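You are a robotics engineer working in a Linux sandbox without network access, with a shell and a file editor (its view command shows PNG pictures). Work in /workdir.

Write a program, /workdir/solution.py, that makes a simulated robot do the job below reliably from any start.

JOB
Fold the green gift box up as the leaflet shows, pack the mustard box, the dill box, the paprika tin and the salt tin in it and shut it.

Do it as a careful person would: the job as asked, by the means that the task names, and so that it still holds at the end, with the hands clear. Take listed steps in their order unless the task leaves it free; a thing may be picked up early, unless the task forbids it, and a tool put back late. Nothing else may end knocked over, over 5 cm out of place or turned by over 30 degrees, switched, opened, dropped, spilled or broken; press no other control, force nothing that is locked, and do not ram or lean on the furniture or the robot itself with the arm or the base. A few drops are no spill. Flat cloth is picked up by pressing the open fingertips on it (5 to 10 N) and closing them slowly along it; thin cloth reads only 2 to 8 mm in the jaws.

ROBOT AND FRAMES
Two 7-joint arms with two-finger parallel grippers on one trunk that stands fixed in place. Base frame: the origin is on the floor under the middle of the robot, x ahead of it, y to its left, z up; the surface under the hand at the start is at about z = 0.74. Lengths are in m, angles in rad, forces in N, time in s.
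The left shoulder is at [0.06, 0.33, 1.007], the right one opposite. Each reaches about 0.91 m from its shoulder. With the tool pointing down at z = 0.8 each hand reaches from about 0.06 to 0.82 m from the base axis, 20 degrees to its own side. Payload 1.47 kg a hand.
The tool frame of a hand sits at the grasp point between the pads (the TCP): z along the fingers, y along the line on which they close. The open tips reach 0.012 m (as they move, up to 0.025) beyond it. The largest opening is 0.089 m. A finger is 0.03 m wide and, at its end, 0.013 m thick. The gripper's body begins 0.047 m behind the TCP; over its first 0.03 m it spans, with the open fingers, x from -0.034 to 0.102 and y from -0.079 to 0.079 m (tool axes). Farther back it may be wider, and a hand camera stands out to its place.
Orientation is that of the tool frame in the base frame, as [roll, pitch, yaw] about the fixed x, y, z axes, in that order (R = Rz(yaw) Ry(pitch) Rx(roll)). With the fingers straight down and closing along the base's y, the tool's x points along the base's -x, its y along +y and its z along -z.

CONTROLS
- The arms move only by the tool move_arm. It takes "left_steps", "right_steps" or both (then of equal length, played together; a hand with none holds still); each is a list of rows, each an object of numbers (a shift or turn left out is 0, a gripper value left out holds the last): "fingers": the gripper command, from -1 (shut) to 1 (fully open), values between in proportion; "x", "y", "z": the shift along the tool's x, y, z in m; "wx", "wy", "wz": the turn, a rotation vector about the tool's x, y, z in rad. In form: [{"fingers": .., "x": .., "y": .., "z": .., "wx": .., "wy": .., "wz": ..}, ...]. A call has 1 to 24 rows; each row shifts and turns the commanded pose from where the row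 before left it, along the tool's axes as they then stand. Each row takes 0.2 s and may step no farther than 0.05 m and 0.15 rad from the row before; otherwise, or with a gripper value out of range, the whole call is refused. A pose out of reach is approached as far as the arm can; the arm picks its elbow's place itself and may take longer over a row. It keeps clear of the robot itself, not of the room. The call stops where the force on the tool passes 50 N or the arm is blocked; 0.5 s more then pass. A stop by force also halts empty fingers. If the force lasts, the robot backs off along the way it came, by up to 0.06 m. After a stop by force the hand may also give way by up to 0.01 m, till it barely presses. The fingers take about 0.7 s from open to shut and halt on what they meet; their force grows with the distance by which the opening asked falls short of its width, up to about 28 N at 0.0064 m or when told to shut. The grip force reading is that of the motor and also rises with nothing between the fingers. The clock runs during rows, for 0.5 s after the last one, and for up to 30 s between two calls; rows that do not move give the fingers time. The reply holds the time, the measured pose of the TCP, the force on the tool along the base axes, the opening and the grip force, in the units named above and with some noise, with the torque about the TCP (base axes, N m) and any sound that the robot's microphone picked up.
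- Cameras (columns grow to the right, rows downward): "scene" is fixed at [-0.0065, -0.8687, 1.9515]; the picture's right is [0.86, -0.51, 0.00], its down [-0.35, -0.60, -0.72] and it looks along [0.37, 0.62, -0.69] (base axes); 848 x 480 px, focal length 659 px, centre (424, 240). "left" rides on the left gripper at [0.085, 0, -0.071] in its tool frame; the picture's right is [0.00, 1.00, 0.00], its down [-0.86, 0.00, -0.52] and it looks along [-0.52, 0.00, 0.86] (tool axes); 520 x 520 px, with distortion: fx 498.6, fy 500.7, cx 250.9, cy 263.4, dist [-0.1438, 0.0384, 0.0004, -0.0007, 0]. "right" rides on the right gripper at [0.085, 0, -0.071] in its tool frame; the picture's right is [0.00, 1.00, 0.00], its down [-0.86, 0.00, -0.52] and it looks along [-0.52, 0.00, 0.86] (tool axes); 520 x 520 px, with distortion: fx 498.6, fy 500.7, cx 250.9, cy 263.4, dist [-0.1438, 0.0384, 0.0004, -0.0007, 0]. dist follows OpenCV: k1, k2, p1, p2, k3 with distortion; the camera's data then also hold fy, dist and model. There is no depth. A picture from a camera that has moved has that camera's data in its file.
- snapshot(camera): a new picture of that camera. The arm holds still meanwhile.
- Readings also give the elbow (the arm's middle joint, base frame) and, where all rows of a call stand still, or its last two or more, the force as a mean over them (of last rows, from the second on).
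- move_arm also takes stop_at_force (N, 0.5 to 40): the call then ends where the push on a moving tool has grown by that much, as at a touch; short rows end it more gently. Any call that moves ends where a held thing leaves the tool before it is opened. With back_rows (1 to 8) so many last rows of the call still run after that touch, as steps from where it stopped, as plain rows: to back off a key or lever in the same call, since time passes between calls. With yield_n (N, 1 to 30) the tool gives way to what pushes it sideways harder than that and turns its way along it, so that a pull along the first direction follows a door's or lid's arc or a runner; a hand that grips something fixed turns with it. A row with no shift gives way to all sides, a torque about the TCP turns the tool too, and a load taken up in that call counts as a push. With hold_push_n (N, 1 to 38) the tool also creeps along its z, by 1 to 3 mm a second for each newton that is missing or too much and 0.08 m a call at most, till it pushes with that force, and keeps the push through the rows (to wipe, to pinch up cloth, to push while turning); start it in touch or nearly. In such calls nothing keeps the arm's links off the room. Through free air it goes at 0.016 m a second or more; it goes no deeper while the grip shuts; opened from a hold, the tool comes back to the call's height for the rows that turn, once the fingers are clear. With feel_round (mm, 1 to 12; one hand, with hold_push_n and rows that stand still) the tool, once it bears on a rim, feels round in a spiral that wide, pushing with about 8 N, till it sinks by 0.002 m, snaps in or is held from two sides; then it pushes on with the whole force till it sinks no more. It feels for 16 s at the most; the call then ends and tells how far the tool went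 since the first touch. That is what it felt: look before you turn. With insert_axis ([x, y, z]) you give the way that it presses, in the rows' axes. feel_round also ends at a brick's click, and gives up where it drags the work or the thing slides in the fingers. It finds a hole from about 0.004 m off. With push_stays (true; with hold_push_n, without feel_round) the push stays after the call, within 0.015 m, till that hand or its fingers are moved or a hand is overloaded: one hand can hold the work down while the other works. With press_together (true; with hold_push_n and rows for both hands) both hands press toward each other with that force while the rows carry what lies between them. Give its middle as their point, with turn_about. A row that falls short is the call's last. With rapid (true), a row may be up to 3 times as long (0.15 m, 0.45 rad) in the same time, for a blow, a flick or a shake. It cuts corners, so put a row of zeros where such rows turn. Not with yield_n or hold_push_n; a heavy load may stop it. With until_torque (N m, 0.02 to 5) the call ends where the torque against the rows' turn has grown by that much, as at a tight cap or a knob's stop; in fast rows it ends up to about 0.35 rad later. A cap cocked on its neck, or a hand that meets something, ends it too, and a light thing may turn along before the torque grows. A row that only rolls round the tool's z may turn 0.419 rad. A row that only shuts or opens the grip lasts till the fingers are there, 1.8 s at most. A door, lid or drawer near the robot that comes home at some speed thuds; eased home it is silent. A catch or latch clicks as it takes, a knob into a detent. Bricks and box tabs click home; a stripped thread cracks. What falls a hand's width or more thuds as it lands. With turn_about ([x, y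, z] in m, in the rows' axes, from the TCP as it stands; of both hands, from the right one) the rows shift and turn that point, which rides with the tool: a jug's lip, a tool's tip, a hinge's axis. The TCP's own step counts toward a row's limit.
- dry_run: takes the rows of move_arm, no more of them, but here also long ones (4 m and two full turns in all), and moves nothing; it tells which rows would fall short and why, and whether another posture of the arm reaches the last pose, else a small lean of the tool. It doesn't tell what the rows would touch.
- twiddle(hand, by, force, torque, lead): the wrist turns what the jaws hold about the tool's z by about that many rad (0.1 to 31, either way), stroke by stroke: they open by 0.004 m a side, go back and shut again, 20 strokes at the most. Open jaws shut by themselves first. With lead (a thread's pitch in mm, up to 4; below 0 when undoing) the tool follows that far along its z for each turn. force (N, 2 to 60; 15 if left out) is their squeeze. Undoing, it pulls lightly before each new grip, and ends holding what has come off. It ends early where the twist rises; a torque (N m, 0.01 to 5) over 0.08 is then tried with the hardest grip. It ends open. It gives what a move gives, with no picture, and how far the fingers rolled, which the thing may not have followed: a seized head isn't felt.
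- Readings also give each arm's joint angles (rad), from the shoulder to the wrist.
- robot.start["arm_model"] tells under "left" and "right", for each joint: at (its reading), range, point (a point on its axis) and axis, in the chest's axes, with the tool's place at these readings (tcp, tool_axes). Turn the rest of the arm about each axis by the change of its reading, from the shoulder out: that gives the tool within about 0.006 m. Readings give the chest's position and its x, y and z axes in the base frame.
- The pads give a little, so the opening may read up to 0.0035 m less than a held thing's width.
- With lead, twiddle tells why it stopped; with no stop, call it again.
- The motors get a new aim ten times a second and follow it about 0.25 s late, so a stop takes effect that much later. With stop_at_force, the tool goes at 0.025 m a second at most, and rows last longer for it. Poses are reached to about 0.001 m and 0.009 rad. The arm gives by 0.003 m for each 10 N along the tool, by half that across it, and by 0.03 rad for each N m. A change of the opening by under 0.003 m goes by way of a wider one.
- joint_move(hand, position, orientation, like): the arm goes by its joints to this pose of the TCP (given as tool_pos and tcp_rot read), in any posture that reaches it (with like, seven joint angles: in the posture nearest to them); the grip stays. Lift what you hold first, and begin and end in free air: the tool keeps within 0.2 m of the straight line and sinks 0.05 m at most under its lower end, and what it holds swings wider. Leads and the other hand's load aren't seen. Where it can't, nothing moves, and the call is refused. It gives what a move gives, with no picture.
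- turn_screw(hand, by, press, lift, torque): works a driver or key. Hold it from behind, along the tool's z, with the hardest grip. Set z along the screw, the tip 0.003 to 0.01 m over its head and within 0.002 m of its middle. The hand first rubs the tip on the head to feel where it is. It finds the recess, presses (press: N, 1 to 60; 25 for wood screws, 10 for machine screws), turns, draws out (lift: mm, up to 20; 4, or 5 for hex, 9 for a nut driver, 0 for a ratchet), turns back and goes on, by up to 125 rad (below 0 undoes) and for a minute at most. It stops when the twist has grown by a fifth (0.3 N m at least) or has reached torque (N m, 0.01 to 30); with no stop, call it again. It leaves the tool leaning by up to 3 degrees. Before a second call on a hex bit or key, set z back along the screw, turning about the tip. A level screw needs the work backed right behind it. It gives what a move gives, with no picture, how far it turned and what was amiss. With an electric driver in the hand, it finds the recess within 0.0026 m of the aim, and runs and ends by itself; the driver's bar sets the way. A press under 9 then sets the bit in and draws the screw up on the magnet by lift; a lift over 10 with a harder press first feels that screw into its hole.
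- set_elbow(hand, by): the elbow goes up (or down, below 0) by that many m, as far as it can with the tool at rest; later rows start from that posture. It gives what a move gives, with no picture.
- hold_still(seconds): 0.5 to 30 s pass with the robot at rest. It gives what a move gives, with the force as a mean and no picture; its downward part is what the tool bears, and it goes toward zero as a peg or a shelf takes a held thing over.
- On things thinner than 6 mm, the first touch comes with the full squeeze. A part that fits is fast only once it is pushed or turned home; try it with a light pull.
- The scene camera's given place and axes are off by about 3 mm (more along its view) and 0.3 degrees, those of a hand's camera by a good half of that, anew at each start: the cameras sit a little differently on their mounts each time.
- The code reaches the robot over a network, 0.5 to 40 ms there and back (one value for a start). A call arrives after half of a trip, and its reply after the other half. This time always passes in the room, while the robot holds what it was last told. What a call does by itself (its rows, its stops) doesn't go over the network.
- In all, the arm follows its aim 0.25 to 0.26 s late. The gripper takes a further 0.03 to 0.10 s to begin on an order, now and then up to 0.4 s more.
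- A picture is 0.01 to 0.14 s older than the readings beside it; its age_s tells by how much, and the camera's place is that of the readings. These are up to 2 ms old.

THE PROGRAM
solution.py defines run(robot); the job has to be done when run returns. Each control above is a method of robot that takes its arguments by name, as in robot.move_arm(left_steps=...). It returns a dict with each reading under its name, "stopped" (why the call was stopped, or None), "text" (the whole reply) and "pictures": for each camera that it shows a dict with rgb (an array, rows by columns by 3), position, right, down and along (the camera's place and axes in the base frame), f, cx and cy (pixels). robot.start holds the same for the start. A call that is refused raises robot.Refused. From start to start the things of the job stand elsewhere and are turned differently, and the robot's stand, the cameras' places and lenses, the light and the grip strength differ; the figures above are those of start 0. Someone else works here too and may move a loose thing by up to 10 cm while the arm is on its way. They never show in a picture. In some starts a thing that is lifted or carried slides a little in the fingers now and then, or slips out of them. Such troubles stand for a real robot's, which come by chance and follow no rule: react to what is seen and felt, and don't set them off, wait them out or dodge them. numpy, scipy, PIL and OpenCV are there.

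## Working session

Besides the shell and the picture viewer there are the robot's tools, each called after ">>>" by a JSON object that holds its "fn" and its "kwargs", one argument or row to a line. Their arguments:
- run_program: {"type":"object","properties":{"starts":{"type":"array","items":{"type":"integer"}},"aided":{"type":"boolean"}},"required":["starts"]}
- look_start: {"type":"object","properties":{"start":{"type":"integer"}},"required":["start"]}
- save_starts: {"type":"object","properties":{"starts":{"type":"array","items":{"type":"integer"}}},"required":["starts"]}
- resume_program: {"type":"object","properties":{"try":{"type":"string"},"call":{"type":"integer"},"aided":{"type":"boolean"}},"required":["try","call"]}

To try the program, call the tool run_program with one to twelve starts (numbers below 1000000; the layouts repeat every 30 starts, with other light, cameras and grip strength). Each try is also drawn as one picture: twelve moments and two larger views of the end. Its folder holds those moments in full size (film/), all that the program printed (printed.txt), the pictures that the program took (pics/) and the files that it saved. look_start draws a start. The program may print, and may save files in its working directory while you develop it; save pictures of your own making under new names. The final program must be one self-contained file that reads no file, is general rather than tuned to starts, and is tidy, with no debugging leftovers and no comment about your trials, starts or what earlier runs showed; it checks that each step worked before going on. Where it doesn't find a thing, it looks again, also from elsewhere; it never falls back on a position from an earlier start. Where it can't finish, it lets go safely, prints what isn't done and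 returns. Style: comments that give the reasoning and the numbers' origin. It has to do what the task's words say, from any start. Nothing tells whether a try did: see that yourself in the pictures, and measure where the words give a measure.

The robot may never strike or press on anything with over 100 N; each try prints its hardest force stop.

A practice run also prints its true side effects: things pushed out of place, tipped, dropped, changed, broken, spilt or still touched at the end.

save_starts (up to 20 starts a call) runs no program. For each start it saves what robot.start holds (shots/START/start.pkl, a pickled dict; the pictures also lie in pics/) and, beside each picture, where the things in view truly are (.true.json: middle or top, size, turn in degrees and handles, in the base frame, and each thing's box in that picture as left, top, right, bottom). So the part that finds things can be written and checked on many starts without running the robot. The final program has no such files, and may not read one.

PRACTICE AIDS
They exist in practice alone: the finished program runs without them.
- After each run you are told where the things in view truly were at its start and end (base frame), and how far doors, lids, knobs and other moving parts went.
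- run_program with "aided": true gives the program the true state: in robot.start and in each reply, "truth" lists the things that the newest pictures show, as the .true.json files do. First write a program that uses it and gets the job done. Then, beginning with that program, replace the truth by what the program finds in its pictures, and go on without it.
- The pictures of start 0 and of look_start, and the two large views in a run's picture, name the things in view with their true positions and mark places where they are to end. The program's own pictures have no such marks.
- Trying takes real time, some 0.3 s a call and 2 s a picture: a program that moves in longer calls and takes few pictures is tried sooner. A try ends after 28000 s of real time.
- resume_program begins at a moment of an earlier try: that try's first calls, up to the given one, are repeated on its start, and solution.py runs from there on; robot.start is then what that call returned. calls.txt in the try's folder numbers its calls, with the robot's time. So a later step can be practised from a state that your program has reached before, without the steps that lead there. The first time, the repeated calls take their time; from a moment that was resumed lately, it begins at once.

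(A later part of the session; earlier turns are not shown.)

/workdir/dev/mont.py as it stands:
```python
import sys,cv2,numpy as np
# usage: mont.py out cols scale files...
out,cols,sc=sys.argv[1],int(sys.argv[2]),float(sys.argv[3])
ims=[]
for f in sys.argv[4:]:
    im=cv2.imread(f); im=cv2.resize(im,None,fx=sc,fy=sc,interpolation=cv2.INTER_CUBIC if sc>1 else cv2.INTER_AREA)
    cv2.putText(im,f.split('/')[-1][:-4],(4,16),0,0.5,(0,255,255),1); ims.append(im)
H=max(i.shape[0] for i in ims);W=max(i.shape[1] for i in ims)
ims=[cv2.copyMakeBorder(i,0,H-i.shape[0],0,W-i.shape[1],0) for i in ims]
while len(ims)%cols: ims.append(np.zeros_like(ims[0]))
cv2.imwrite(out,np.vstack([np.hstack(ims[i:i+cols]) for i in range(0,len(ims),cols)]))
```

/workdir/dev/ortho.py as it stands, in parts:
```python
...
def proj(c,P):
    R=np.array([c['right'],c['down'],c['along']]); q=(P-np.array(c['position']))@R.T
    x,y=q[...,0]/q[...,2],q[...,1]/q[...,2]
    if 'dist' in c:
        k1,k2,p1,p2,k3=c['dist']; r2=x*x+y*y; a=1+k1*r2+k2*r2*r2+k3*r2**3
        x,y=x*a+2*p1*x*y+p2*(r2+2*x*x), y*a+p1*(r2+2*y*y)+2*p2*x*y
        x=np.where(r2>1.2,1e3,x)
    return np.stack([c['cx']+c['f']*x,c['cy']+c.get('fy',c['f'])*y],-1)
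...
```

View /workdir/dev/m.png

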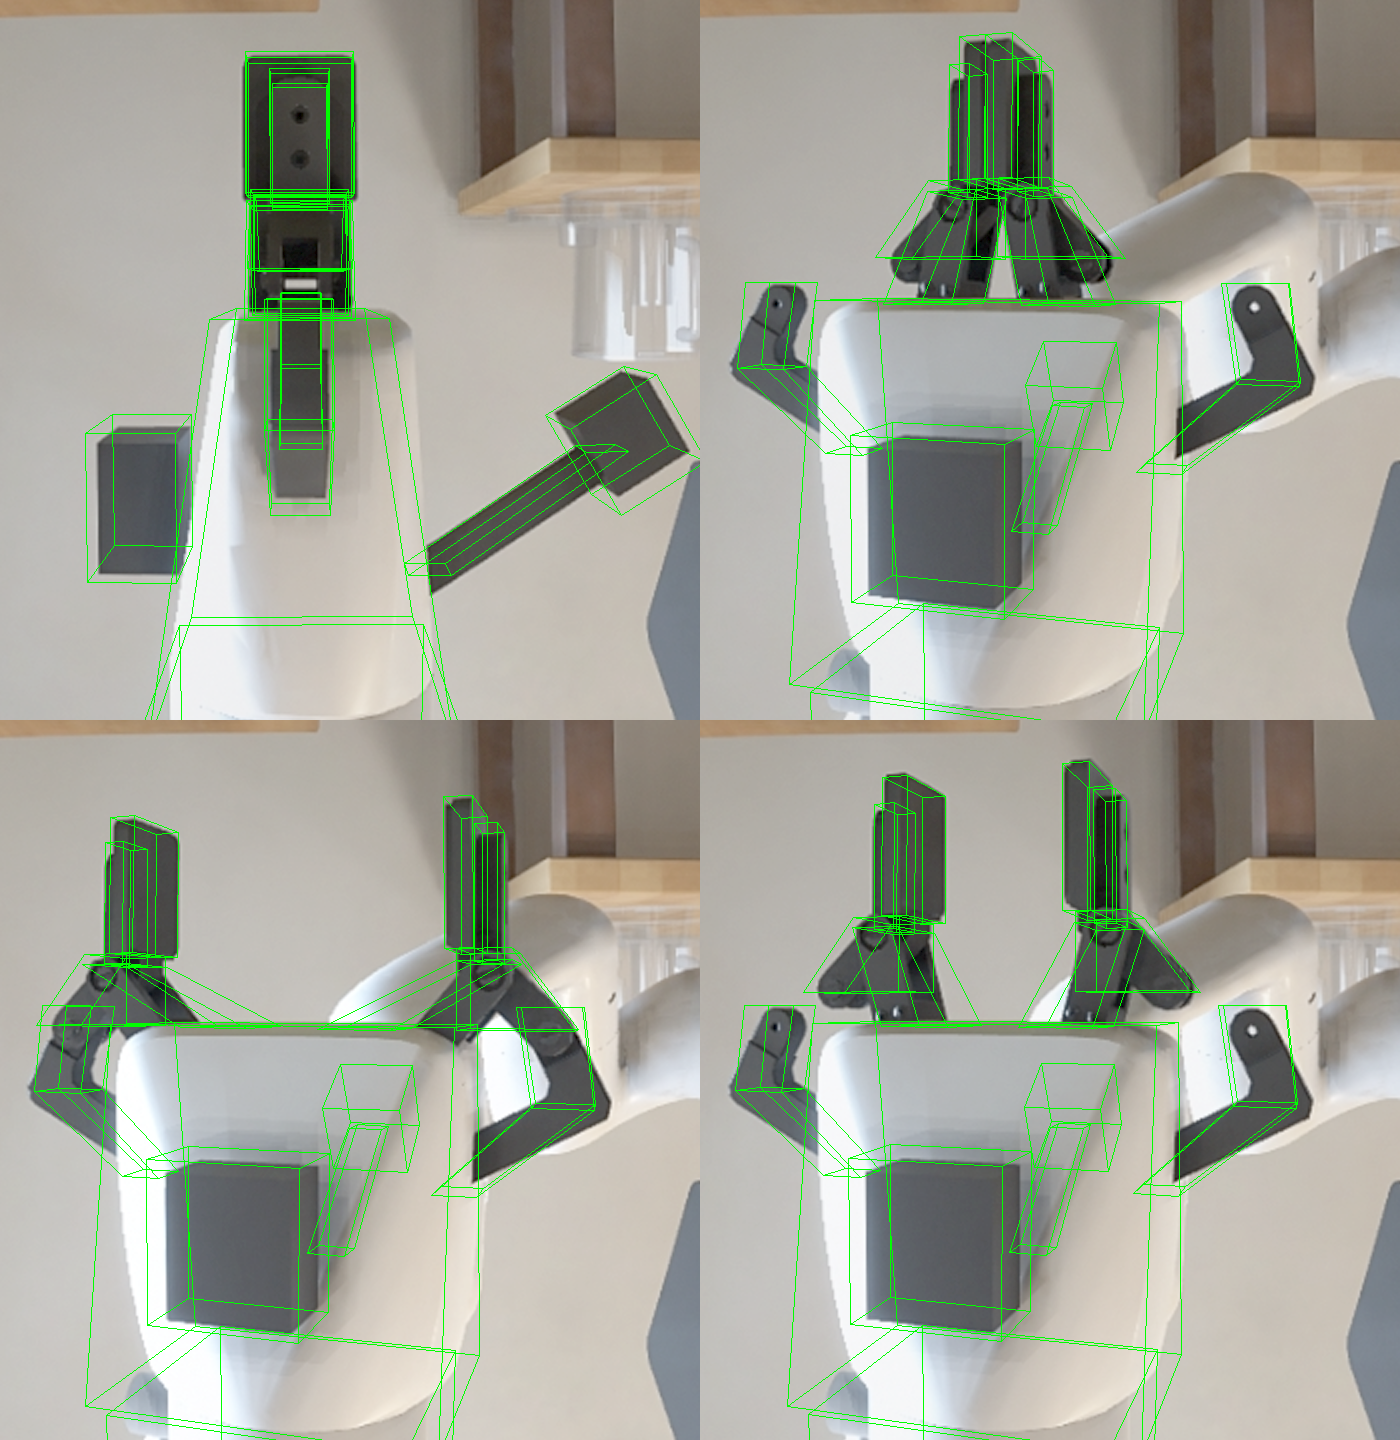

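```bash
cd /workdir
cat > dev/lib1.py <<'E'
import numpy as np, cv2, json, math, pickle
from scipy.spatial.transform import Rotation as Rot
np.set_printoptions(precision=4,suppress=True,linewidth=170)
def rpy(r): return Rot.from_euler('xyz', r).as_matrix()
def rv(v): return cv2.Rodrigues(np.asarray(v,float))[0]
def logr(R): return Rot.from_matrix(R).as_rotvec()
def unit(v): v=np.asarray(v,float); return v/np.linalg.norm(v)
def frame(z,x):
    z=unit(z); x=np.asarray(x,float); x=unit(x-z*(x@z)); return np.array([x,np.cross(z,x),z]).T
def tipz(o): return 0.0245-0.0125*(o/0.089)**2
def sind(a): return math.sin(math.radians(a))
def cosd(a): return math.cos(math.radians(a))
CHEST=np.array([0,0,1.007])
class Arm:
    def __init__(s,m,side):
        s.at=np.array(m['at']); s.pt=np.array(m['point'])+CHEST; s.ax=np.array([unit(a) for a in m['axis']])
        s.lim=np.array(m['range']); s.tcp=np.array(m['tcp'])+CHEST; s.R0=Rot.from_matrix(np.array(m['tool_axes']).T).as_matrix(); s.side=side
    def fk(s,q):
        R=np.eye(3); t=np.zeros(3); P=np.zeros((7,3)); A=np.zeros((7,3))
        for i in range(7):
            P[i]=R@s.pt[i]+t; A[i]=R@s.ax[i]
            Ri=rv(s.ax[i]*(q[i]-s.at[i])); t=t+R@(s.pt[i]-Ri@s.pt[i]); R=R@Ri
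        return R@s.tcp+t,R@s.R0,P,A
    def ik(s,p,R,q,null=0.3,it=60):
        q=np.array(q,float)
        for k in range(it):
            p1,R1,P,A=s.fk(q); e=np.r_[p-p1,0.3*logr(R@R1.T)]
            J=np.vstack([np.cross(A,p1-P).T,0.3*A.T]); Ji=J.T@np.linalg.inv(J@J.T+1e-4*np.eye(6))
            g=np.zeros(7); g[2]=-q[2]
            dq=Ji@e+(null*(np.eye(7)-Ji@J)@g if k<it-8 else 0)
            dq*=min(1,0.4/(np.abs(dq).max()+1e-9)); q=np.clip(q+dq,s.lim[:,0]+0.02,s.lim[:,1]-0.02)
            if np.abs(dq).max()<1e-4: break
        return q,np.linalg.norm(e)
    def solve(s,p,R):
        d=p-0.2*R[:,2]-s.pt[0]; best=None
        for q7 in (0,-2,2):
            q=np.array([math.atan2(d[1],d[0])*s.ax[0][2],0,0,1.6,0,1.2,q7])
            q,e=s.ik(p,R,q); c=e*1000+abs(q[2])+0.2*abs(q[6])+0.2*abs(q[4])
            if best is None or c<best[0]: best=(c,q,e)
        return best[1],best[2]
class Rig:
    def __init__(s, robot, model=None):
        s.r=robot; s.last=robot.start
        m=robot.start.get('arm_model',model)
        s.arm={h:Arm(m[h],h) for h in ('left','right')}
        s.cmd={h:s.meas(h) for h in s.arm}; s.truth={}; s.note(s.last)
    def note(s,r):
        s.fresh=[]
        for t in r.get('truth',[]): s.truth[t['name'].replace('green gift box ','')]=t; s.fresh.append(t['name'].replace('green gift box ',''))
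    def meas(s,h): return np.array(s.last[h+'_tool_pos']), rpy(s.last[h+'_tcp_rot'])
    def rows(s,h,path,step=0.04,ang=0.14):
        p0,R0=s.cmd[h]; out=[]
        for wp in path:
            p,R=wp[:2]; w=logr(R0.T@R)
            n=max(1,int(np.ceil(np.linalg.norm(p-p0)/step)),int(np.ceil(np.linalg.norm(w)/ang)))
            Rc=R0
            for i in range(n):
                d=Rc.T@(p-p0)/n
                row={k:float(v) for k,v in zip(('x','y','z','wx','wy','wz'),np.r_[d,w/n])}
                if len(wp)>2 and wp[2] is not None: row['fingers']=float(np.clip(wp[2]/0.089*2-1,-1,1))
                Rc=Rc@rv(w/n); out.append((row,(p0+(p-p0)*(i+1)/n,Rc)))
            p0,R0=p,R
        return out
    def go(s,left=None,right=None,step=0.04,**kw):
        rows={h:s.rows(h,p,step) for h,p in (('left',left),('right',right)) if p}
        n=max(len(r) for r in rows.values())
        for r in rows.values(): r+=[({'x':0.},r[-1][1])]*(n-len(r))
        for i in range(0,n,24):
            s.last=s.r.move_arm(**{h+'_steps':[x[0] for x in r[i:i+24]] for h,r in rows.items()},**kw); s.note(s.last)
            soft=s.last['stopped'] or 'hold_push_n' in kw or 'yield_n' in kw
            for h,r in rows.items(): s.cmd[h]=s.meas(h) if soft else r[i:i+24][-1][1]
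            if s.last['stopped']: break
        return s.last
    def jm(s,h,p,R):
        q,e=s.arm[h].solve(p,R)
        s.last=s.r.joint_move(hand=h,position=[float(x) for x in p],orientation=[float(x) for x in Rot.from_matrix(R).as_euler('xyz')],like=[float(x) for x in q])
        s.note(s.last); s.cmd[h]=(p,R); print('jm',h,'t',s.last['t'],'want',q.round(2),'err',round(e,4),'got',s.last[h+'_joint angles'],s.last['stopped'])
    def snap(s,c):
        r=s.r.snapshot(camera=c); s.note(r); return r['pictures'][c]
    def still(s,t): s.last=s.r.hold_still(seconds=t); s.note(s.last)
    def box(s):
        T=s.truth; c=np.array(T['green gift box']['centre']); y=math.radians(T['green gift box']['yaw'])
        return np.array([c[0],c[1],0.74]),rv([0,0,y])
    def pr(s,tag,h,B=None):
        l=s.last; p,R=s.meas(h); f=np.array(l.get(h+'_mean force',l[h+'_ft_force'])); e=(p-s.cmd[h][0])*1000
        tip=p+R[:,2]*tipz(l[h+'_opening'])
        if B: tip=B[1].T@(tip-B[0]); f=B[1].T@f; e=B[1].T@e
        b=s.truth.get('green gift box',{})
        print('%s t%.1f %s tip'%(tag,l['t'],h[0]),(tip*1000).round(1),'e',e.round(1),'F',f.round(1),'o%.1f'%(l[h+'_opening']*1000),b.get('centre'),b.get('yaw'),b.get('tilt'),
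          ' '.join('%s=%.0f'%(''.join(w[0] for w in n.split()),s.truth[n]['now']) for n in s.fresh if abs(s.truth[n].get('now',0))>=0.5),(l['stopped'] or '')[:70])
E
cat > dev/e2.py <<'E'
def run(robot):
    g=Rig(robot); B=g.box()
    def P(u,v,w,z=(0,0,-1),x=(0,1,0),o=0.):
        R=B[1]@frame(z,x); return (B[0]+B[1]@np.array([u,v,w])/1000-R[:,2]*tipz(o/1000),R,o/1000)
    zl=(sind(30),0,-cosd(30)); xl=(-1,0,0)
    g.jm('left',*P(-60,25,120,zl,xl,30)[:2])
    g.jm('right',*P(45,-130,120,x=(0,-1,0))[:2]) if 0 else g.jm('right',*P(45,-140,120,x=(0,1,0))[:2])
    g.go(left=[P(-60,25,16,zl,xl,30)],right=[P(45,-140,8)]); g.pr('pre','left',B); g.pr('pre','right',B)
    g.go(left=[P(-60,25,6,zl,xl,30)],step=0.002); g.pr('press','left',B)
    g.go(right=[P(45,-140,-5)],step=0.002,stop_at_force=2); g.pr('touch','right',B); g.pr('press','left',B)
    p,R=g.meas('right'); w0=(p[2]-0.0245-0.74)*1000
    g.go(right=[P(45,-139,w0+0.4)]); g.pr('up','right',B)
    g.go(right=[P(45,-128,w0+0.4)],step=0.001,stop_at_force=3); g.pr('edge','right',B)
    p,R=g.meas('right'); v0=(B[1].T@(p-B[0]))[1]*1000
    g.snap('right')
    for a in (0,3,6,10,15,20,30,40,50,60):
        g.go(right=[P(45,v0+1.0+61*(1-cosd(a))+a/10,w0+0.4+min(61*sind(a),30))]); g.pr('a%d'%a,'right',B)
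    g.snap('right'); g.pr('l','left',B)
E
cat dev/lib1.py dev/e2.py > solution.py; cd dev; python3 - <<'E'
exec(open('lib1.py').read())
d=pickle.load(open('../shots/18/start.pkl','rb'))
A=Arm(d['arm_model']['left'],'left')
print(A.fk([-1.288, 1.635, 1.957, 2.162, -1.429, 1.927, -2.492])[0],[0.4997, 0.345, 0.8925])
print(A.solve(np.array([.56,.15,.85]),frame((0,-.5,-.86),(0,1,0))))
A=Arm(d['arm_model']['right'],'right')
print(A.solve(np.array([.45,.04,.85]),frame((0,0,-1),(1,0,0))))
E
```

```text
[0.4997 0.3454 0.8924] [0.4997, 0.345, 0.8925]
(array([0.181 , 0.3196, 0.0005, 2.0525, 0.7445, 0.8174, 1.2178]), np.float64(2.9077476687598863e-08))
(array([ 0.7596,  0.3592, -0.0006,  1.9264,  0.0001,  0.8558,  0.7589]), np.float64(2.9674494654788298e-08))
```

>>> {"fn": "run_program", "kwargs": {
  "starts": [18],
  "aided": true
}}

```text
start 18: the program ran to its end; ended at 24 s after 19 calls; force stops 0; side effects: gift box is still touched; picture: runs/007_start18/film.png
truly, at the start (base frame, m): green gift box middle [0.587, 0.082, 0.741], turned -92.0 degrees; mustard box middle [0.62, -0.382, 0.753], turned 16.0 degrees; green gift box inside top [0.591, 0.082, 0.743], turned -92.0 degrees; dill box middle [0.754, -0.429, 0.753], turned 16.0 degrees; paprika tin middle [0.737, -0.355, 0.753], turned 7.0 degrees; salt tin middle [0.637, -0.456, 0.753], turned 7.0 degrees; green gift box right front ear middle [0.498, -0.035, 0.741], turned to -0.0 degrees (shut 90.0, open 0.0); green gift box front wall middle [0.5, 0.085, 0.741], turned to -0.0 degrees (shut 90.0, open 0.0); green gift box right outer wall middle [0.583, -0.046, 0.741], turned to -0.0 degrees (shut 90.0, open 0.0); seasoning tray middle [0.687, -0.405, 0.746], turned 13.0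 degrees; green gift box right wall top middle [0.582, -0.08, 0.741], turned to 0.0 degrees (shut 90.0, open 0.0); green gift box right inner wall middle [0.581, -0.114, 0.741], turned to 0.0 degrees (shut 90.0, open 0.0); green gift box left front ear middle [0.505, 0.205, 0.741], turned to -0.0 degrees (shut 90.0, open 0.0); green gift box right back ear middle [0.669, -0.04, 0.741], turned to 0.0 degrees (shut 90.0, open 0.0); green gift box back wall middle [0.674, 0.08, 0.741], turned to -0.0 degrees (shut 90.0, open 0.0); green gift box left outer wall middle [0.591, 0.211, 0.741], turned to -0.0 degrees (shut 90.0, open 0.0)
truly, at the end (base frame, m): green gift box middle [0.59, 0.082, 0.741], turned -91.0 degrees; mustard box middle [0.62, -0.382, 0.753], turned 16.0 degrees; green gift box inside top [0.594, 0.082, 0.743], turned -91.0 degrees; dill box middle [0.754, -0.429, 0.753], turned 16.0 degrees; paprika tin middle [0.737, -0.355, 0.753], turned 7.0 degrees; salt tin middle [0.637, -0.456, 0.753], turned 7.0 degrees; green gift box front wall middle [0.503, 0.084, 0.742], turned to 0.1 degrees (shut 90.0, open 0.0); green gift box left outer wall middle [0.592, 0.211, 0.742], turned to 0.0 degrees (shut 90.0, open 0.0); green gift box left back ear middle [0.678, 0.2, 0.742], turned to 0.0 degrees (shut 90.0, open 0.0); green gift box right front ear middle [0.501, -0.036, 0.742], turned to 0.0 degrees (shut 90.0, open 0.0); green gift box left wall top middle [0.593, 0.245, 0.742], turned to -0.0 degrees (shut 90.0, open 0.0); green gift box back wall middle [0.677, 0.08, 0.741], turned to 0.0 degrees (shut 90.0, open 0.0); green gift box left front ear middle [0.507, 0.204, 0.742], turned to 0.0 degrees (shut 90.0, open 0.0); green gift box left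 inner wall middle [0.594, 0.278, 0.742], turned to -0.0 degrees (shut 90.0, open 0.0); green gift box right outer wall middle [0.587, -0.047, 0.741], turned to -0.0 degrees (shut 90.0, open 0.0); green gift box left lid wing middle [0.765, 0.188, 0.742], turned to 0.0 degrees (shut 90.0, open 0.0)
truly, parts that move: green gift box right front ear turns from 90 (shut) to 0 (open) degrees: -0 at the start, -0 to -0 on the way, 0 at the end; green gift box front wall turns from 90 (shut) to 0 (open) degrees: -0 at the start, -0 to 0.1 on the way, 0.1 at the end; green gift box right outer wall turns from 90 (shut) to 0 (open) degrees: -0 at the start, -0 to -0 on the way, -0 at the end; green gift box right wall top turns from 90 (shut) to 0 (open) degrees: 0 at the start, 0 to 0 on the way, 0 at the end; green gift box right inner wall turns from 90 (shut) to 0 (open) degrees: 0 at the start, 0 to 0 on the way, 0 at the end; green gift box left front ear turns from 90 (shut) to 0 (open) degrees: -0 at the start, -0 to -0 on the way, 0 at the end; green gift box right back ear turns from 90 (shut) to 0 (open) degrees: 0 at the start, 0 to 0 on the way, 0 at the end; green gift box back wall turns from 90 (shut) to 0 (open) degrees: -0 at the start, -0 to -0 on the way, 0 at the end
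jm left t 5.0 want [0.14 0.43 0.   1.79 0.65 0.97 1.29] err 0.0 got [0.178, 0.438, -0.04, 1.782, 0.661, 0.976, 1.283] None
jm right t 8.2 want [ 0.77  0.3  -0.    1.9   0.    0.94  0.8 ] err 0.0 got [0.74, 0.305, 0.031, 1.899, -0.017, 0.941, 0.815] None
pre t9.4 l tip [-60.1  24.   15. ] e [-0.1 -1.  -1. ] F [-0.2  0.1  0.2] o29.5 [0.587, 0.082, 0.741] -92.0 0  
pre t9.4 r tip [  44.8 -140.4    9.5] e [-0.2 -0.4  1.5] F [-0.5 -0.9  0.2] o0.0 [0.587, 0.082, 0.741] -92.0 0  
press t11.1 l tip [-59.9  25.1  11.8] e [0.1 0.  5.7] F [-0.5 -2.8  8.8] o30.4 [0.588, 0.082, 0.741] -92.0 0  
touch t13.1 r tip [  45.  -140.9   -4.3] e [ 0.  -0.9  0.7] F [-0.3 -0.   0.6] o0.0 [0.588, 0.082, 0.741] -92.0 0  
press t13.1 l tip [-59.8  25.1  11.7] e [0.1 0.  5.7] F [-1.  -2.   9.3] o29.9 [0.588, 0.082, 0.741] -92.0 0  
up t13.8 r tip [  45.2 -139.5   -3.3] e [ 0.2 -0.5  0.6] F [ 0.1 -0.2  0.8] o0.0 [0.588, 0.082, 0.741] -92.0 0  
edge t16.5 r tip [  45.1 -130.9   -4.4] e [0. 0. 0.] F [-1.  -0.   0.4] o0.0 [0.589, 0.082, 0.741] -92.0 0  stopped in row 11 (right hand): the force on the tool changed by as mu
a0 t17.2 r tip [  44.4 -130.6   -4.2] e [-0.5 -0.7 -0.3] F [ 0.4 -0.3  0.9] o0.0 [0.589, 0.082, 0.741] -92.0 0  
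a3 t17.9 r tip [  44.  -129.9   -0.3] e [-0.9 -0.4  0.4] F [0.5 0.  0.1] o0.0 [0.589, 0.082, 0.741] -91.0 0  
a6 t18.6 r tip [  45.  -129.2    3. ] e [ 0.  -0.2  0.5] F [ 0.1  0.6 -0.2] o0.0 [0.59, 0.082, 0.741] -91.0 0  
a10 t19.4 r tip [  44.3 -128.     6.7] e [-0.7 -0.1  0. ] F [0.  0.  0.5] o0.0 [0.59, 0.082, 0.741] -91.0 0  
a15 t20.1 r tip [  45.3 -125.9   11.3] e [ 0.3  0.4 -0.6] F [ 0.2  0.4 -0.1] o0.0 [0.59, 0.082, 0.741] -91.0 0  
a20 t20.8 r tip [  45.5 -124.3   17.4] e [ 0.6 -0.1  0.4] F [-0.5  0.2 -0.6] o0.0 [0.59, 0.082, 0.741] -91.0 0  
a30 t21.5 r tip [  45.3 -118.2   26.7] e [0.4 0.5 0.6] F [-0.2 -0.   0.2] o0.0 [0.59, 0.082, 0.741] -91.0 0  
a40 t22.2 r tip [  44.6 -112.1   25.8] e [-0.4 -0.5 -0.3] F [-0.1 -0.6  0.4] o0.0 [0.59, 0.082, 0.741] -91.0 0  
a50 t22.9 r tip [  44.1 -103.8   26.2] e [-0.9 -0.7  0.1] F [ 0.1 -0.6 -0.2] o0.0 [0.59, 0.082, 0.741] -91.0 0  
a60 t23.6 r tip [ 44.  -93.3  26.4] e [-0.9  0.1  0.3] F [-0.3  0.2  0.4] o0.0 [0.59, 0.082, 0.741] -91.0 0  
l t23.6 l tip [-59.9  25.3  12. ] e [0.  0.3 6. ] F [ 0.  -0.3  0.1] o29.6 [0.59, 0.082, 0.741] -91.0 0
```

```bash
cd /workdir; R=$(ls -d runs/*|tail -1); cat $R/printed.txt | cut -c1-220; python3 dev/mont.py dev/m.png 3 0.8 $(ls $R/pics/*right.png | tail -2) $R/film/11*
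```

```text
jm left t 5.0 want [0.14 0.43 0.   1.79 0.65 0.97 1.29] err 0.0 got [0.178, 0.438, -0.04, 1.782, 0.661, 0.976, 1.283] None
jm right t 8.2 want [ 0.77  0.3  -0.    1.9   0.    0.94  0.8 ] err 0.0 got [0.74, 0.305, 0.031, 1.899, -0.017, 0.941, 0.815] None
pre t9.4 l tip [-60.1  24.   15. ] e [-0.1 -1.  -1. ] F [-0.2  0.1  0.2] o29.5 [0.587, 0.082, 0.741] -92.0 0  
pre t9.4 r tip [  44.8 -140.4    9.5] e [-0.2 -0.4  1.5] F [-0.5 -0.9  0.2] o0.0 [0.587, 0.082, 0.741] -92.0 0  
press t11.1 l tip [-59.9  25.1  11.8] e [0.1 0.  5.7] F [-0.5 -2.8  8.8] o30.4 [0.588, 0.082, 0.741] -92.0 0  
touch t13.1 r tip [  45.  -140.9   -4.3] e [ 0.  -0.9  0.7] F [-0.3 -0.   0.6] o0.0 [0.588, 0.082, 0.741] -92.0 0  
press t13.1 l tip [-59.8  25.1  11.7] e [0.1 0.  5.7] F [-1.  -2.   9.3] o29.9 [0.588, 0.082, 0.741] -92.0 0  
up t13.8 r tip [  45.2 -139.5   -3.3] e [ 0.2 -0.5  0.6] F [ 0.1 -0.2  0.8] o0.0 [0.588, 0.082, 0.741] -92.0 0  
edge t16.5 r tip [  45.1 -130.9   -4.4] e [0. 0. 0.] F [-1.  -0.   0.4] o0.0 [0.589, 0.082, 0.741] -92.0 0  stopped in row 11 (right hand): the force on the tool changed by as mu
a0 t17.2 r tip [  44.4 -130.6   -4.2] e [-0.5 -0.7 -0.3] F [ 0.4 -0.3  0.9] o0.0 [0.589, 0.082, 0.741] -92.0 0  
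a3 t17.9 r tip [  44.  -129.9   -0.3] e [-0.9 -0.4  0.4] F [0.5 0.  0.1] o0.0 [0.589, 0.082, 0.741] -91.0 0  
a6 t18.6 r tip [  45.  -129.2    3. ] e [ 0.  -0.2  0.5] F [ 0.1  0.6 -0.2] o0.0 [0.59, 0.082, 0.741] -91.0 0  
a10 t19.4 r tip [  44.3 -128.     6.7] e [-0.7 -0.1  0. ] F [0.  0.  0.5] o0.0 [0.59, 0.082, 0.741] -91.0 0  
a15 t20.1 r tip [  45.3 -125.9   11.3] e [ 0.3  0.4 -0.6] F [ 0.2  0.4 -0.1] o0.0 [0.59, 0.082, 0.741] -91.0 0  
a20 t20.8 r tip [  45.5 -124.3   17.4] e [ 0.6 -0.1  0.4] F [-0.5  0.2 -0.6] o0.0 [0.59, 0.082, 0.741] -91.0 0  
a30 t21.5 r tip [  45.3 -118.2   26.7] e [0.4 0.5 0.6] F [-0.2 -0.   0.2] o0.0 [0.59, 0.082, 0.741] -91.0 0  
a40 t22.2 r tip [  44.6 -112.1   25.8] e [-0.4 -0.5 -0.3] F [-0.1 -0.6  0.4] o0.0 [0.59, 0.082, 0.741] -91.0 0  
a50 t22.9 r tip [  44.1 -103.8   26.2] e [-0.9 -0.7  0.1] F [ 0.1 -0.6 -0.2] o0.0 [0.59, 0.082, 0.741] -91.0 0  
a60 t23.6 r tip [ 44.  -93.3  26.4] e [-0.9  0.1  0.3] F [-0.3  0.2  0.4] o0.0 [0.59, 0.082, 0.741] -91.0 0  
l t23.6 l tip [-59.9  25.3  12. ] e [0.  0.3 6. ] F [ 0.  -0.3  0.1] o29.6 [0.59, 0.082, 0.741] -91.0 0  
```

View /workdir/dev/m.png

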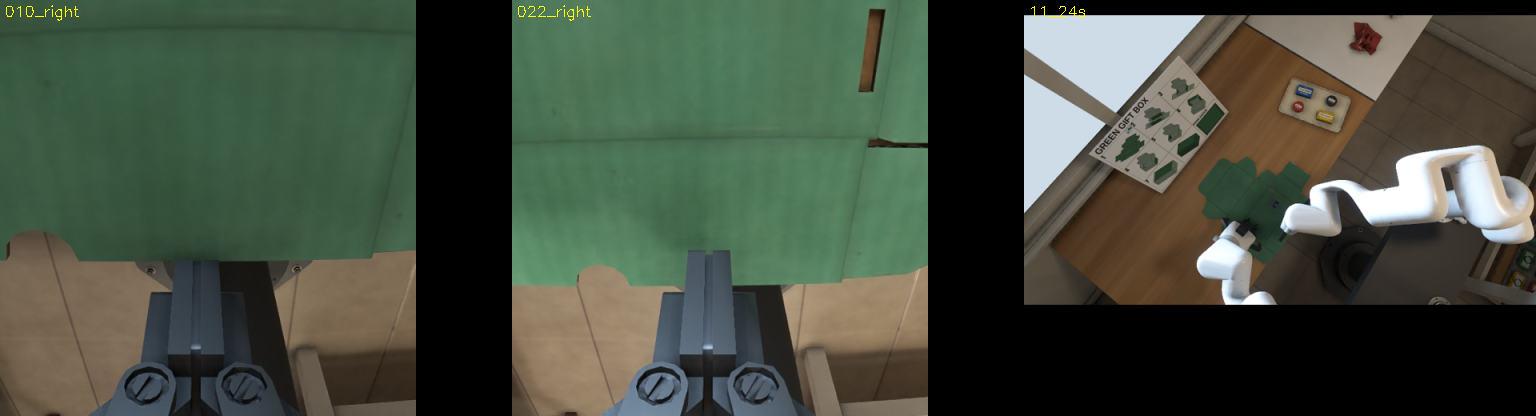

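```bash
cd /workdir
cat > dev/top.py <<'E'
import pickle,numpy as np,cv2
from ortho import proj
ims=[]
for s in range(30):
    d=pickle.load(open(f'shots/{s}/start.pkl','rb')); c=d['pictures']['scene']; k=0.004
    X,Y=np.meshgrid(np.arange(1.15,0.25,-k),np.arange(0.8,-0.6,-k),indexing='ij')
    px=proj(c,np.stack([X,Y,0*X+0.742],-1)).astype(np.float32)
    im=cv2.remap(c['rgb'],px[...,0],px[...,1],cv2.INTER_LINEAR)
    for x in (0.4,0.6,0.8,1.0):
        for y in (-.4,-.2,0,.2,.4,.6): cv2.circle(im,(int((0.8-y)/k),int((1.15-x)/k)),1,(255,0,255) if y else (0,255,255),-1)
    cv2.putText(im,str(s),(4,16),0,0.6,(255,0,0),2); ims.append(im)
cv2.imwrite('dev/m.png',np.vstack([np.hstack(ims[i:i+5]) for i in range(0,30,5)])[:,:,::-1])
E
python3 dev/top.py
```

```text
(no output)
```

View /workdir/dev/m.png

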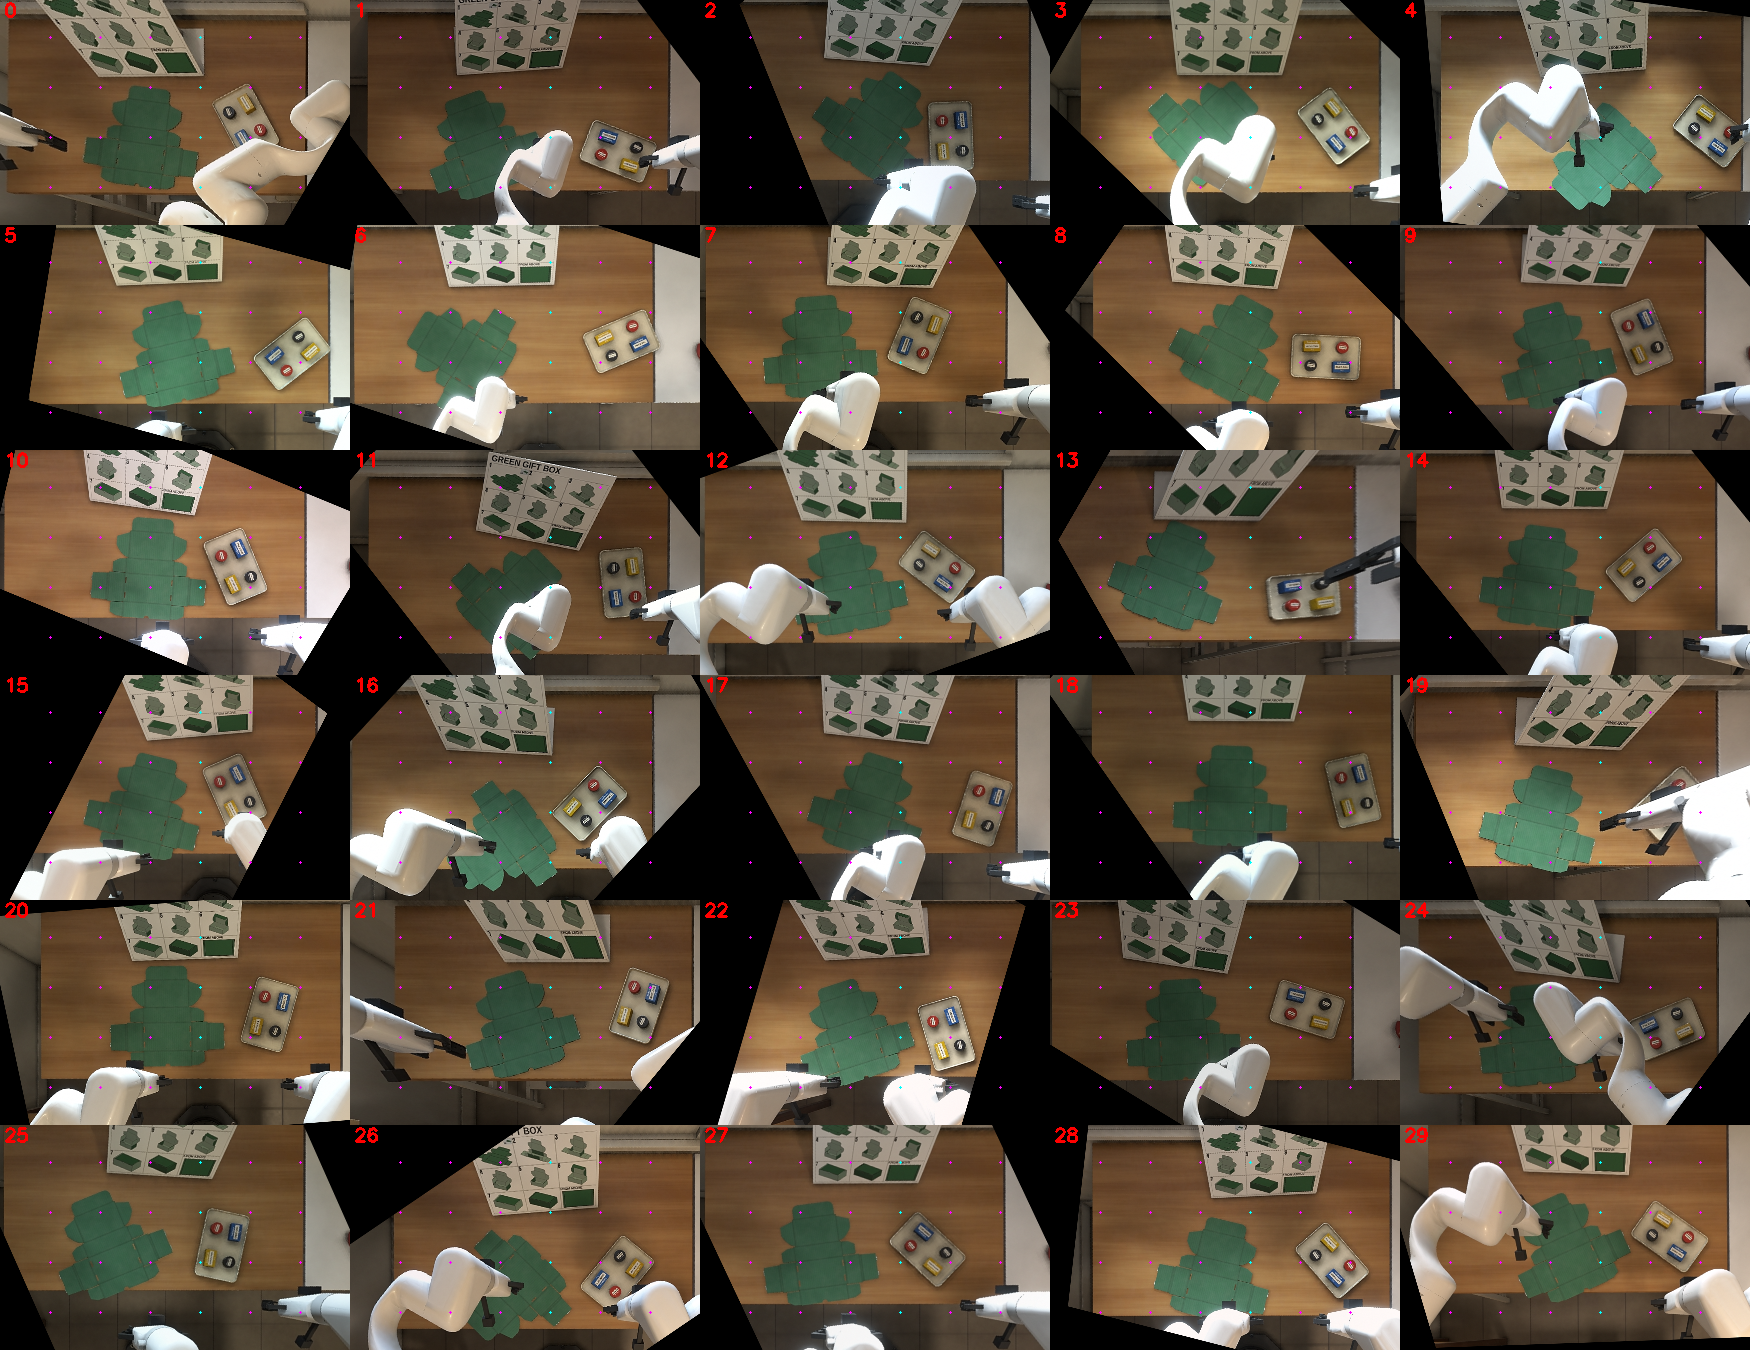

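```bash
cd /workdir
cat > dev/e3.py <<'E'
import time
def run(robot):
    t0=time.time()
    g=Rig(robot); B=g.box()
    def P(u,v,w,z=(0,0,-1),x=(0,1,0),o=0.,off=(0,0)):
        R=B[1]@frame(z,x); return (B[0]+B[1]@np.array([u,v,w])/1000-R@np.array([off[0]/1000,off[1]/1000,tipz(o/1000)]),R,o/1000)
    zl=(sind(25),0,-cosd(25)); xl=(0,1,0)
    g.jm('left',*P(-60,30,120,zl,xl)[:2])
    zr=(0,cosd(50),-sind(50))
    F=lambda v,w: P(45,v,w,zr,(0,1,0),0,(15,0))
    g.jm('right',*F(-140,120)[:2])
    g.go(left=[P(-60,30,9,zl,xl)],right=[F(-130,-8)]); g.pr('pre','left',B); g.pr('pre','right',B)
    g.go(left=[g.cmd['left']]*4,hold_push_n=12,push_stays=True); g.pr('press','left',B); print(g.last['text'].split('\n')[-3:])
    g.go(right=[F(-110,-6)]); g.still(1);g.pr('under','right',B)
    arc=lambda a,r=48: F(-56.5-r*cosd(a)-1.5*sind(a),1.5+r*sind(a)-1.5*cosd(a))
    g.go(right=[F(-110,10)],step=0.005); g.still(1); g.pr('lift','right',B)
    g.go(right=[F(-110,-6)],step=0.01); g.pr('back','right',B)
    g.go(right=[F(-110,20),arc(30),arc(45)],step=0.01); g.still(1); g.pr('45','right',B)
    g.go(right=[F(-115,0)]); g.pr('back','right',B)
    g.go(right=[F(-110,20)]+[arc(a) for a in range(30,91,10)],step=0.01); g.still(1); g.pr('90','right',B)
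    g.go(right=[arc(a) for a in range(80,19,-15)]); g.pr('back','right',B)
    g.still(2); g.pr('wait','right',B)
    g.go(right=[arc(a) for a in range(30,131,10)]); g.still(1); g.pr('130','right',B)
    g.go(right=[arc(a) for a in range(120,19,-15)]); g.pr('back','right',B)
    g.still(3); g.pr('wait','right',B); g.pr('l','left',B)
    print('wall',time.time()-t0)
    g.snap('right'); print('wall',time.time()-t0)
E
cat dev/lib1.py dev/e3.py > solution.py
```

```text
(no output)
```

>>> {"fn": "run_program", "kwargs": {
  "starts": [18],
  "aided": true
}}

```text
start 18: the program ran to its end; ended at 38 s after 21 calls; force stops 0; side effects: gift box is still touched; picture: runs/008_start18/film.png
truly, at the start (base frame, m): green gift box middle [0.587, 0.082, 0.741], turned -92.0 degrees; mustard box middle [0.62, -0.382, 0.753], turned 16.0 degrees; green gift box inside top [0.591, 0.082, 0.743], turned -92.0 degrees; dill box middle [0.754, -0.429, 0.753], turned 16.0 degrees; paprika tin middle [0.737, -0.355, 0.753], turned 7.0 degrees; salt tin middle [0.637, -0.456, 0.753], turned 7.0 degrees; green gift box right front ear middle [0.498, -0.035, 0.741], turned to -0.0 degrees (shut 90.0, open 0.0); green gift box front wall middle [0.5, 0.085, 0.741], turned to -0.0 degrees (shut 90.0, open 0.0); green gift box right outer wall middle [0.583, -0.046, 0.741], turned to -0.0 degrees (shut 90.0, open 0.0); seasoning tray middle [0.687, -0.405, 0.746], turned 13.0 degrees; green gift box right wall top middle [0.582, -0.08, 0.741], turned to 0.0 degrees (shut 90.0, open 0.0); green gift box right inner wall middle [0.581, -0.114, 0.741], turned to 0.0 degrees (shut 90.0, open 0.0); green gift box left front ear middle [0.505, 0.205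, 0.741], turned to -0.0 degrees (shut 90.0, open 0.0); green gift box right back ear middle [0.669, -0.04, 0.741], turned to 0.0 degrees (shut 90.0, open 0.0); green gift box back wall middle [0.674, 0.08, 0.741], turned to -0.0 degrees (shut 90.0, open 0.0); green gift box left outer wall middle [0.591, 0.211, 0.741], turned to -0.0 degrees (shut 90.0, open 0.0)
truly, at the end (base frame, m): green gift box middle [0.591, 0.079, 0.741], turned -91.0 degrees; mustard box middle [0.62, -0.382, 0.753], turned 16.0 degrees; green gift box inside top [0.595, 0.079, 0.743], turned -91.0 degrees; dill box middle [0.754, -0.429, 0.753], turned 16.0 degrees; paprika tin middle [0.737, -0.355, 0.753], turned 7.0 degrees; salt tin middle [0.637, -0.456, 0.753], turned 7.0 degrees; green gift box front wall middle [0.505, 0.08, 0.742], turned to 0.0 degrees (shut 90.0, open 0.0); green gift box left outer wall middle [0.592, 0.208, 0.742], turned to 0.1 degrees (shut 90.0, open 0.0); green gift box left back ear middle [0.678, 0.198, 0.742], turned to 0.0 degrees (shut 90.0, open 0.0); green gift box back wall middle [0.678, 0.078, 0.741], turned to 0.0 degrees (shut 90.0, open 0.0); green gift box right front ear middle [0.505, -0.04, 0.742], turned to -0.0 degrees (shut 90.0, open 0.0); green gift box left wall top middle [0.593, 0.242, 0.742], turned to -0.0 degrees (shut 90.0, open 0.0); green gift box left front ear middle [0.507, 0.2, 0.742], turned to 0.0 degrees (shut 90.0, open 0.0); green gift box left inner wall middle [0.593, 0.275, 0.742], turned to -0.0 degrees (shut 90.0, open 0.0); green gift box left lid wing middle [0.765, 0.187, 0.741], turned to 0.0 degrees (shut 90.0, open 0.0); green gift box lid middle [0.764, 0.078, 0.742], turned to -0.0 degrees (shut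 90.0, open 0.0)
truly, parts that move: green gift box right front ear turns from 90 (shut) to 0 (open) degrees: -0 at the start, -0 to -0 on the way, -0 at the end; green gift box front wall turns from 90 (shut) to 0 (open) degrees: -0 at the start, -0 to 8.4 on the way, 0 at the end; green gift box right outer wall turns from 90 (shut) to 0 (open) degrees: -0 at the start, -0 to -0 on the way, 0 at the end; green gift box right wall top turns from 90 (shut) to 0 (open) degrees: 0 at the start, 0 to 0 on the way, -0 at the end; green gift box right inner wall turns from 90 (shut) to 0 (open) degrees: 0 at the start, 0 to 0 on the way, 0 at the end; green gift box left front ear turns from 90 (shut) to 0 (open) degrees: -0 at the start, -0 to -0 on the way, 0 at the end; green gift box right back ear turns from 90 (shut) to 0 (open) degrees: 0 at the start, 0 to 0 on the way, 0 at the end; green gift box back wall turns from 90 (shut) to 0 (open) degrees: -0 at the start, -0 to 1.1 on the way, 0 at the end
jm left t 3.4 want [ 0.17  0.44  0.    1.76  0.54  0.95 -0.18] err 0.0 got [0.206, 0.442, -0.038, 1.754, 0.557, 0.962, -0.194] None
jm right t 6.6 want [ 0.95  0.16  0.    2.28 -1.18  0.62  1.96] err 0.0 got [0.906, 0.157, 0.049, 2.283, -1.182, 0.628, 1.955] None
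pre t7.9 l tip [-60.7  29.4   8.4] e [-0.7 -0.6 -0.6] F [ 0.1 -0.1  1.4] o0.0 [0.587, 0.082, 0.741] -92.0 0  
pre t7.9 r tip [  42.3 -141.1  -16.8] e [-2.7  0.4  0.9] F [-0.8  0.1 -0.7] o0.0 [0.587, 0.082, 0.741] -92.0 0  
press t9.2 l tip [-57.9  30.9   5. ] e [0. 0. 0.] F [-2.7 -2.4  7.6] o0.0 [0.588, 0.081, 0.741] -92.0 0  
["left joints allow a turn about the tool's z of: [3.665, -3.665]", 'chest position: [-0.0003, -0.0, 1.007]', 'chest axes: [[1.0, 0.0, 0.0003], [0.0, 1.0, 0.0], [-0.0003, 0.0, 1.0]]']
under t11.6 r tip [  44.4 -121.8  -14.4] e [-0.6 -0.3  1.3] F [-0.  -0.4  0. ] o0.0 [0.589, 0.081, 0.741] -92.0 0 fw=1 
lift t14.4 r tip [  45.5 -122.6    1.3] e [ 0.5 -1.1  1. ] F [ 0.5 -1.2 -0.4] o0.0 [0.591, 0.08, 0.742] -91.0 1 fw=8 bw=1 
back t15.4 r tip [  43.9 -121.2  -14.8] e [-1.1  0.3  0.9] F [-0.1 -0.1  0.4] o0.0 [0.591, 0.079, 0.741] -91.0 0 fw=1 
45 t18.9 r tip [  44.8 -103.8   25. ] e [-0.2 -0.8  0.3] F [ 0.2 -0.  -0.1] o0.0 [0.591, 0.079, 0.741] -91.0 0 fw=1 
back t19.8 r tip [  44.4 -126.8   -9.9] e [-0.6 -0.3 -0.2] F [-0.3  0.2  0. ] o0.0 [0.591, 0.079, 0.741] -91.0 0  
90 t24.0 r tip [ 44.4 -70.9  40.4] e [-0.6 -1.4  0.6] F [ 0.1 -0.   0. ] o0.0 [0.591, 0.079, 0.741] -91.0 0  
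back t25.5 r tip [  44.1 -113.8    7.9] e [-0.9 -0.2  1.1] F [ 0.1 -0.9 -0.5] o0.0 [0.591, 0.079, 0.741] -91.0 0  
wait t28.0 r tip [  44.5 -114.     7.7] e [-0.4 -0.4  0.9] F [ 0.1 -0.2  0.2] o0.0 [0.591, 0.079, 0.741] -91.0 0  
130 t32.2 r tip [ 45.9 -39.2  30.1] e [ 0.9 -0.9  0.5] F [-0.1 -0.3  0.2] o0.0 [0.591, 0.079, 0.741] -91.0 0  
back t34.1 r tip [  43.9 -110.9   15.2] e [-1.1 -0.6  0.7] F [ 0.1 -0.6 -0.6] o0.0 [0.591, 0.079, 0.741] -91.0 0  
wait t37.7 r tip [  43.5 -110.9   15.3] e [-1.5 -0.6  0.8] F [ 0.  0. -0.] o0.0 [0.591, 0.079, 0.741] -91.0 0  
l t37.7 l tip [-56.2  32.6   4.9] e [ 1.6  1.6 -0.1] F [-2.2  0.1 11.2] o0.0 [0.591, 0.079, 0.741] -91.0 0  
wall 74.45899271965027
wall 76.63007688522339
```

>>> {"fn": "save_starts", "kwargs": {
  "starts": [48,78,108]
}}

```text
shots/48: start.pkl, pics/000_scene.true.json, pics/000_right.true.json, pics/000_left.true.json
shots/78: start.pkl, pics/000_scene.true.json, pics/000_right.true.json, pics/000_left.true.json
shots/108: start.pkl, pics/000_scene.true.json, pics/000_right.true.json, pics/000_left.true.json
```

```bash
cd /workdir
python3 - <<'E'
import pickle,json
for s in (18,48,78,108):
    d=pickle.load(open(f'shots/{s}/start.pkl','rb')); t=json.load(open(f'shots/{s}/pics/000_scene.true.json'))['things']
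    print(s,d['pictures']['scene']['position'],d['pictures']['left']['f'],d['left_tool_pos'],t[0]['centre'],t[0]['yaw'],t[1]['centre'])
E
```

```text
18 [0.5145 0.0936 1.8016] 498.6 [0.4629, 0.0037, 1.0592] [0.587, 0.082, 0.741] -92.0 [0.62, -0.382, 0.753]
48 [ 0.4357 -0.1881  1.798 ] 498.6 [0.3854, 0.0695, 1.0639] [0.587, 0.082, 0.741] -92.0 [0.62, -0.382, 0.753]
78 [ 0.5317 -0.1645  1.8183] 498.6 [0.456, 0.0805, 0.9761] [0.587, 0.082, 0.741] -92.0 [0.62, -0.382, 0.753]
108 [ 0.4621 -0.1394  1.8083] 498.6 [0.3904, 0.0309, 1.0826] [0.587, 0.082, 0.741] -92.0 [0.62, -0.382, 0.753]
```

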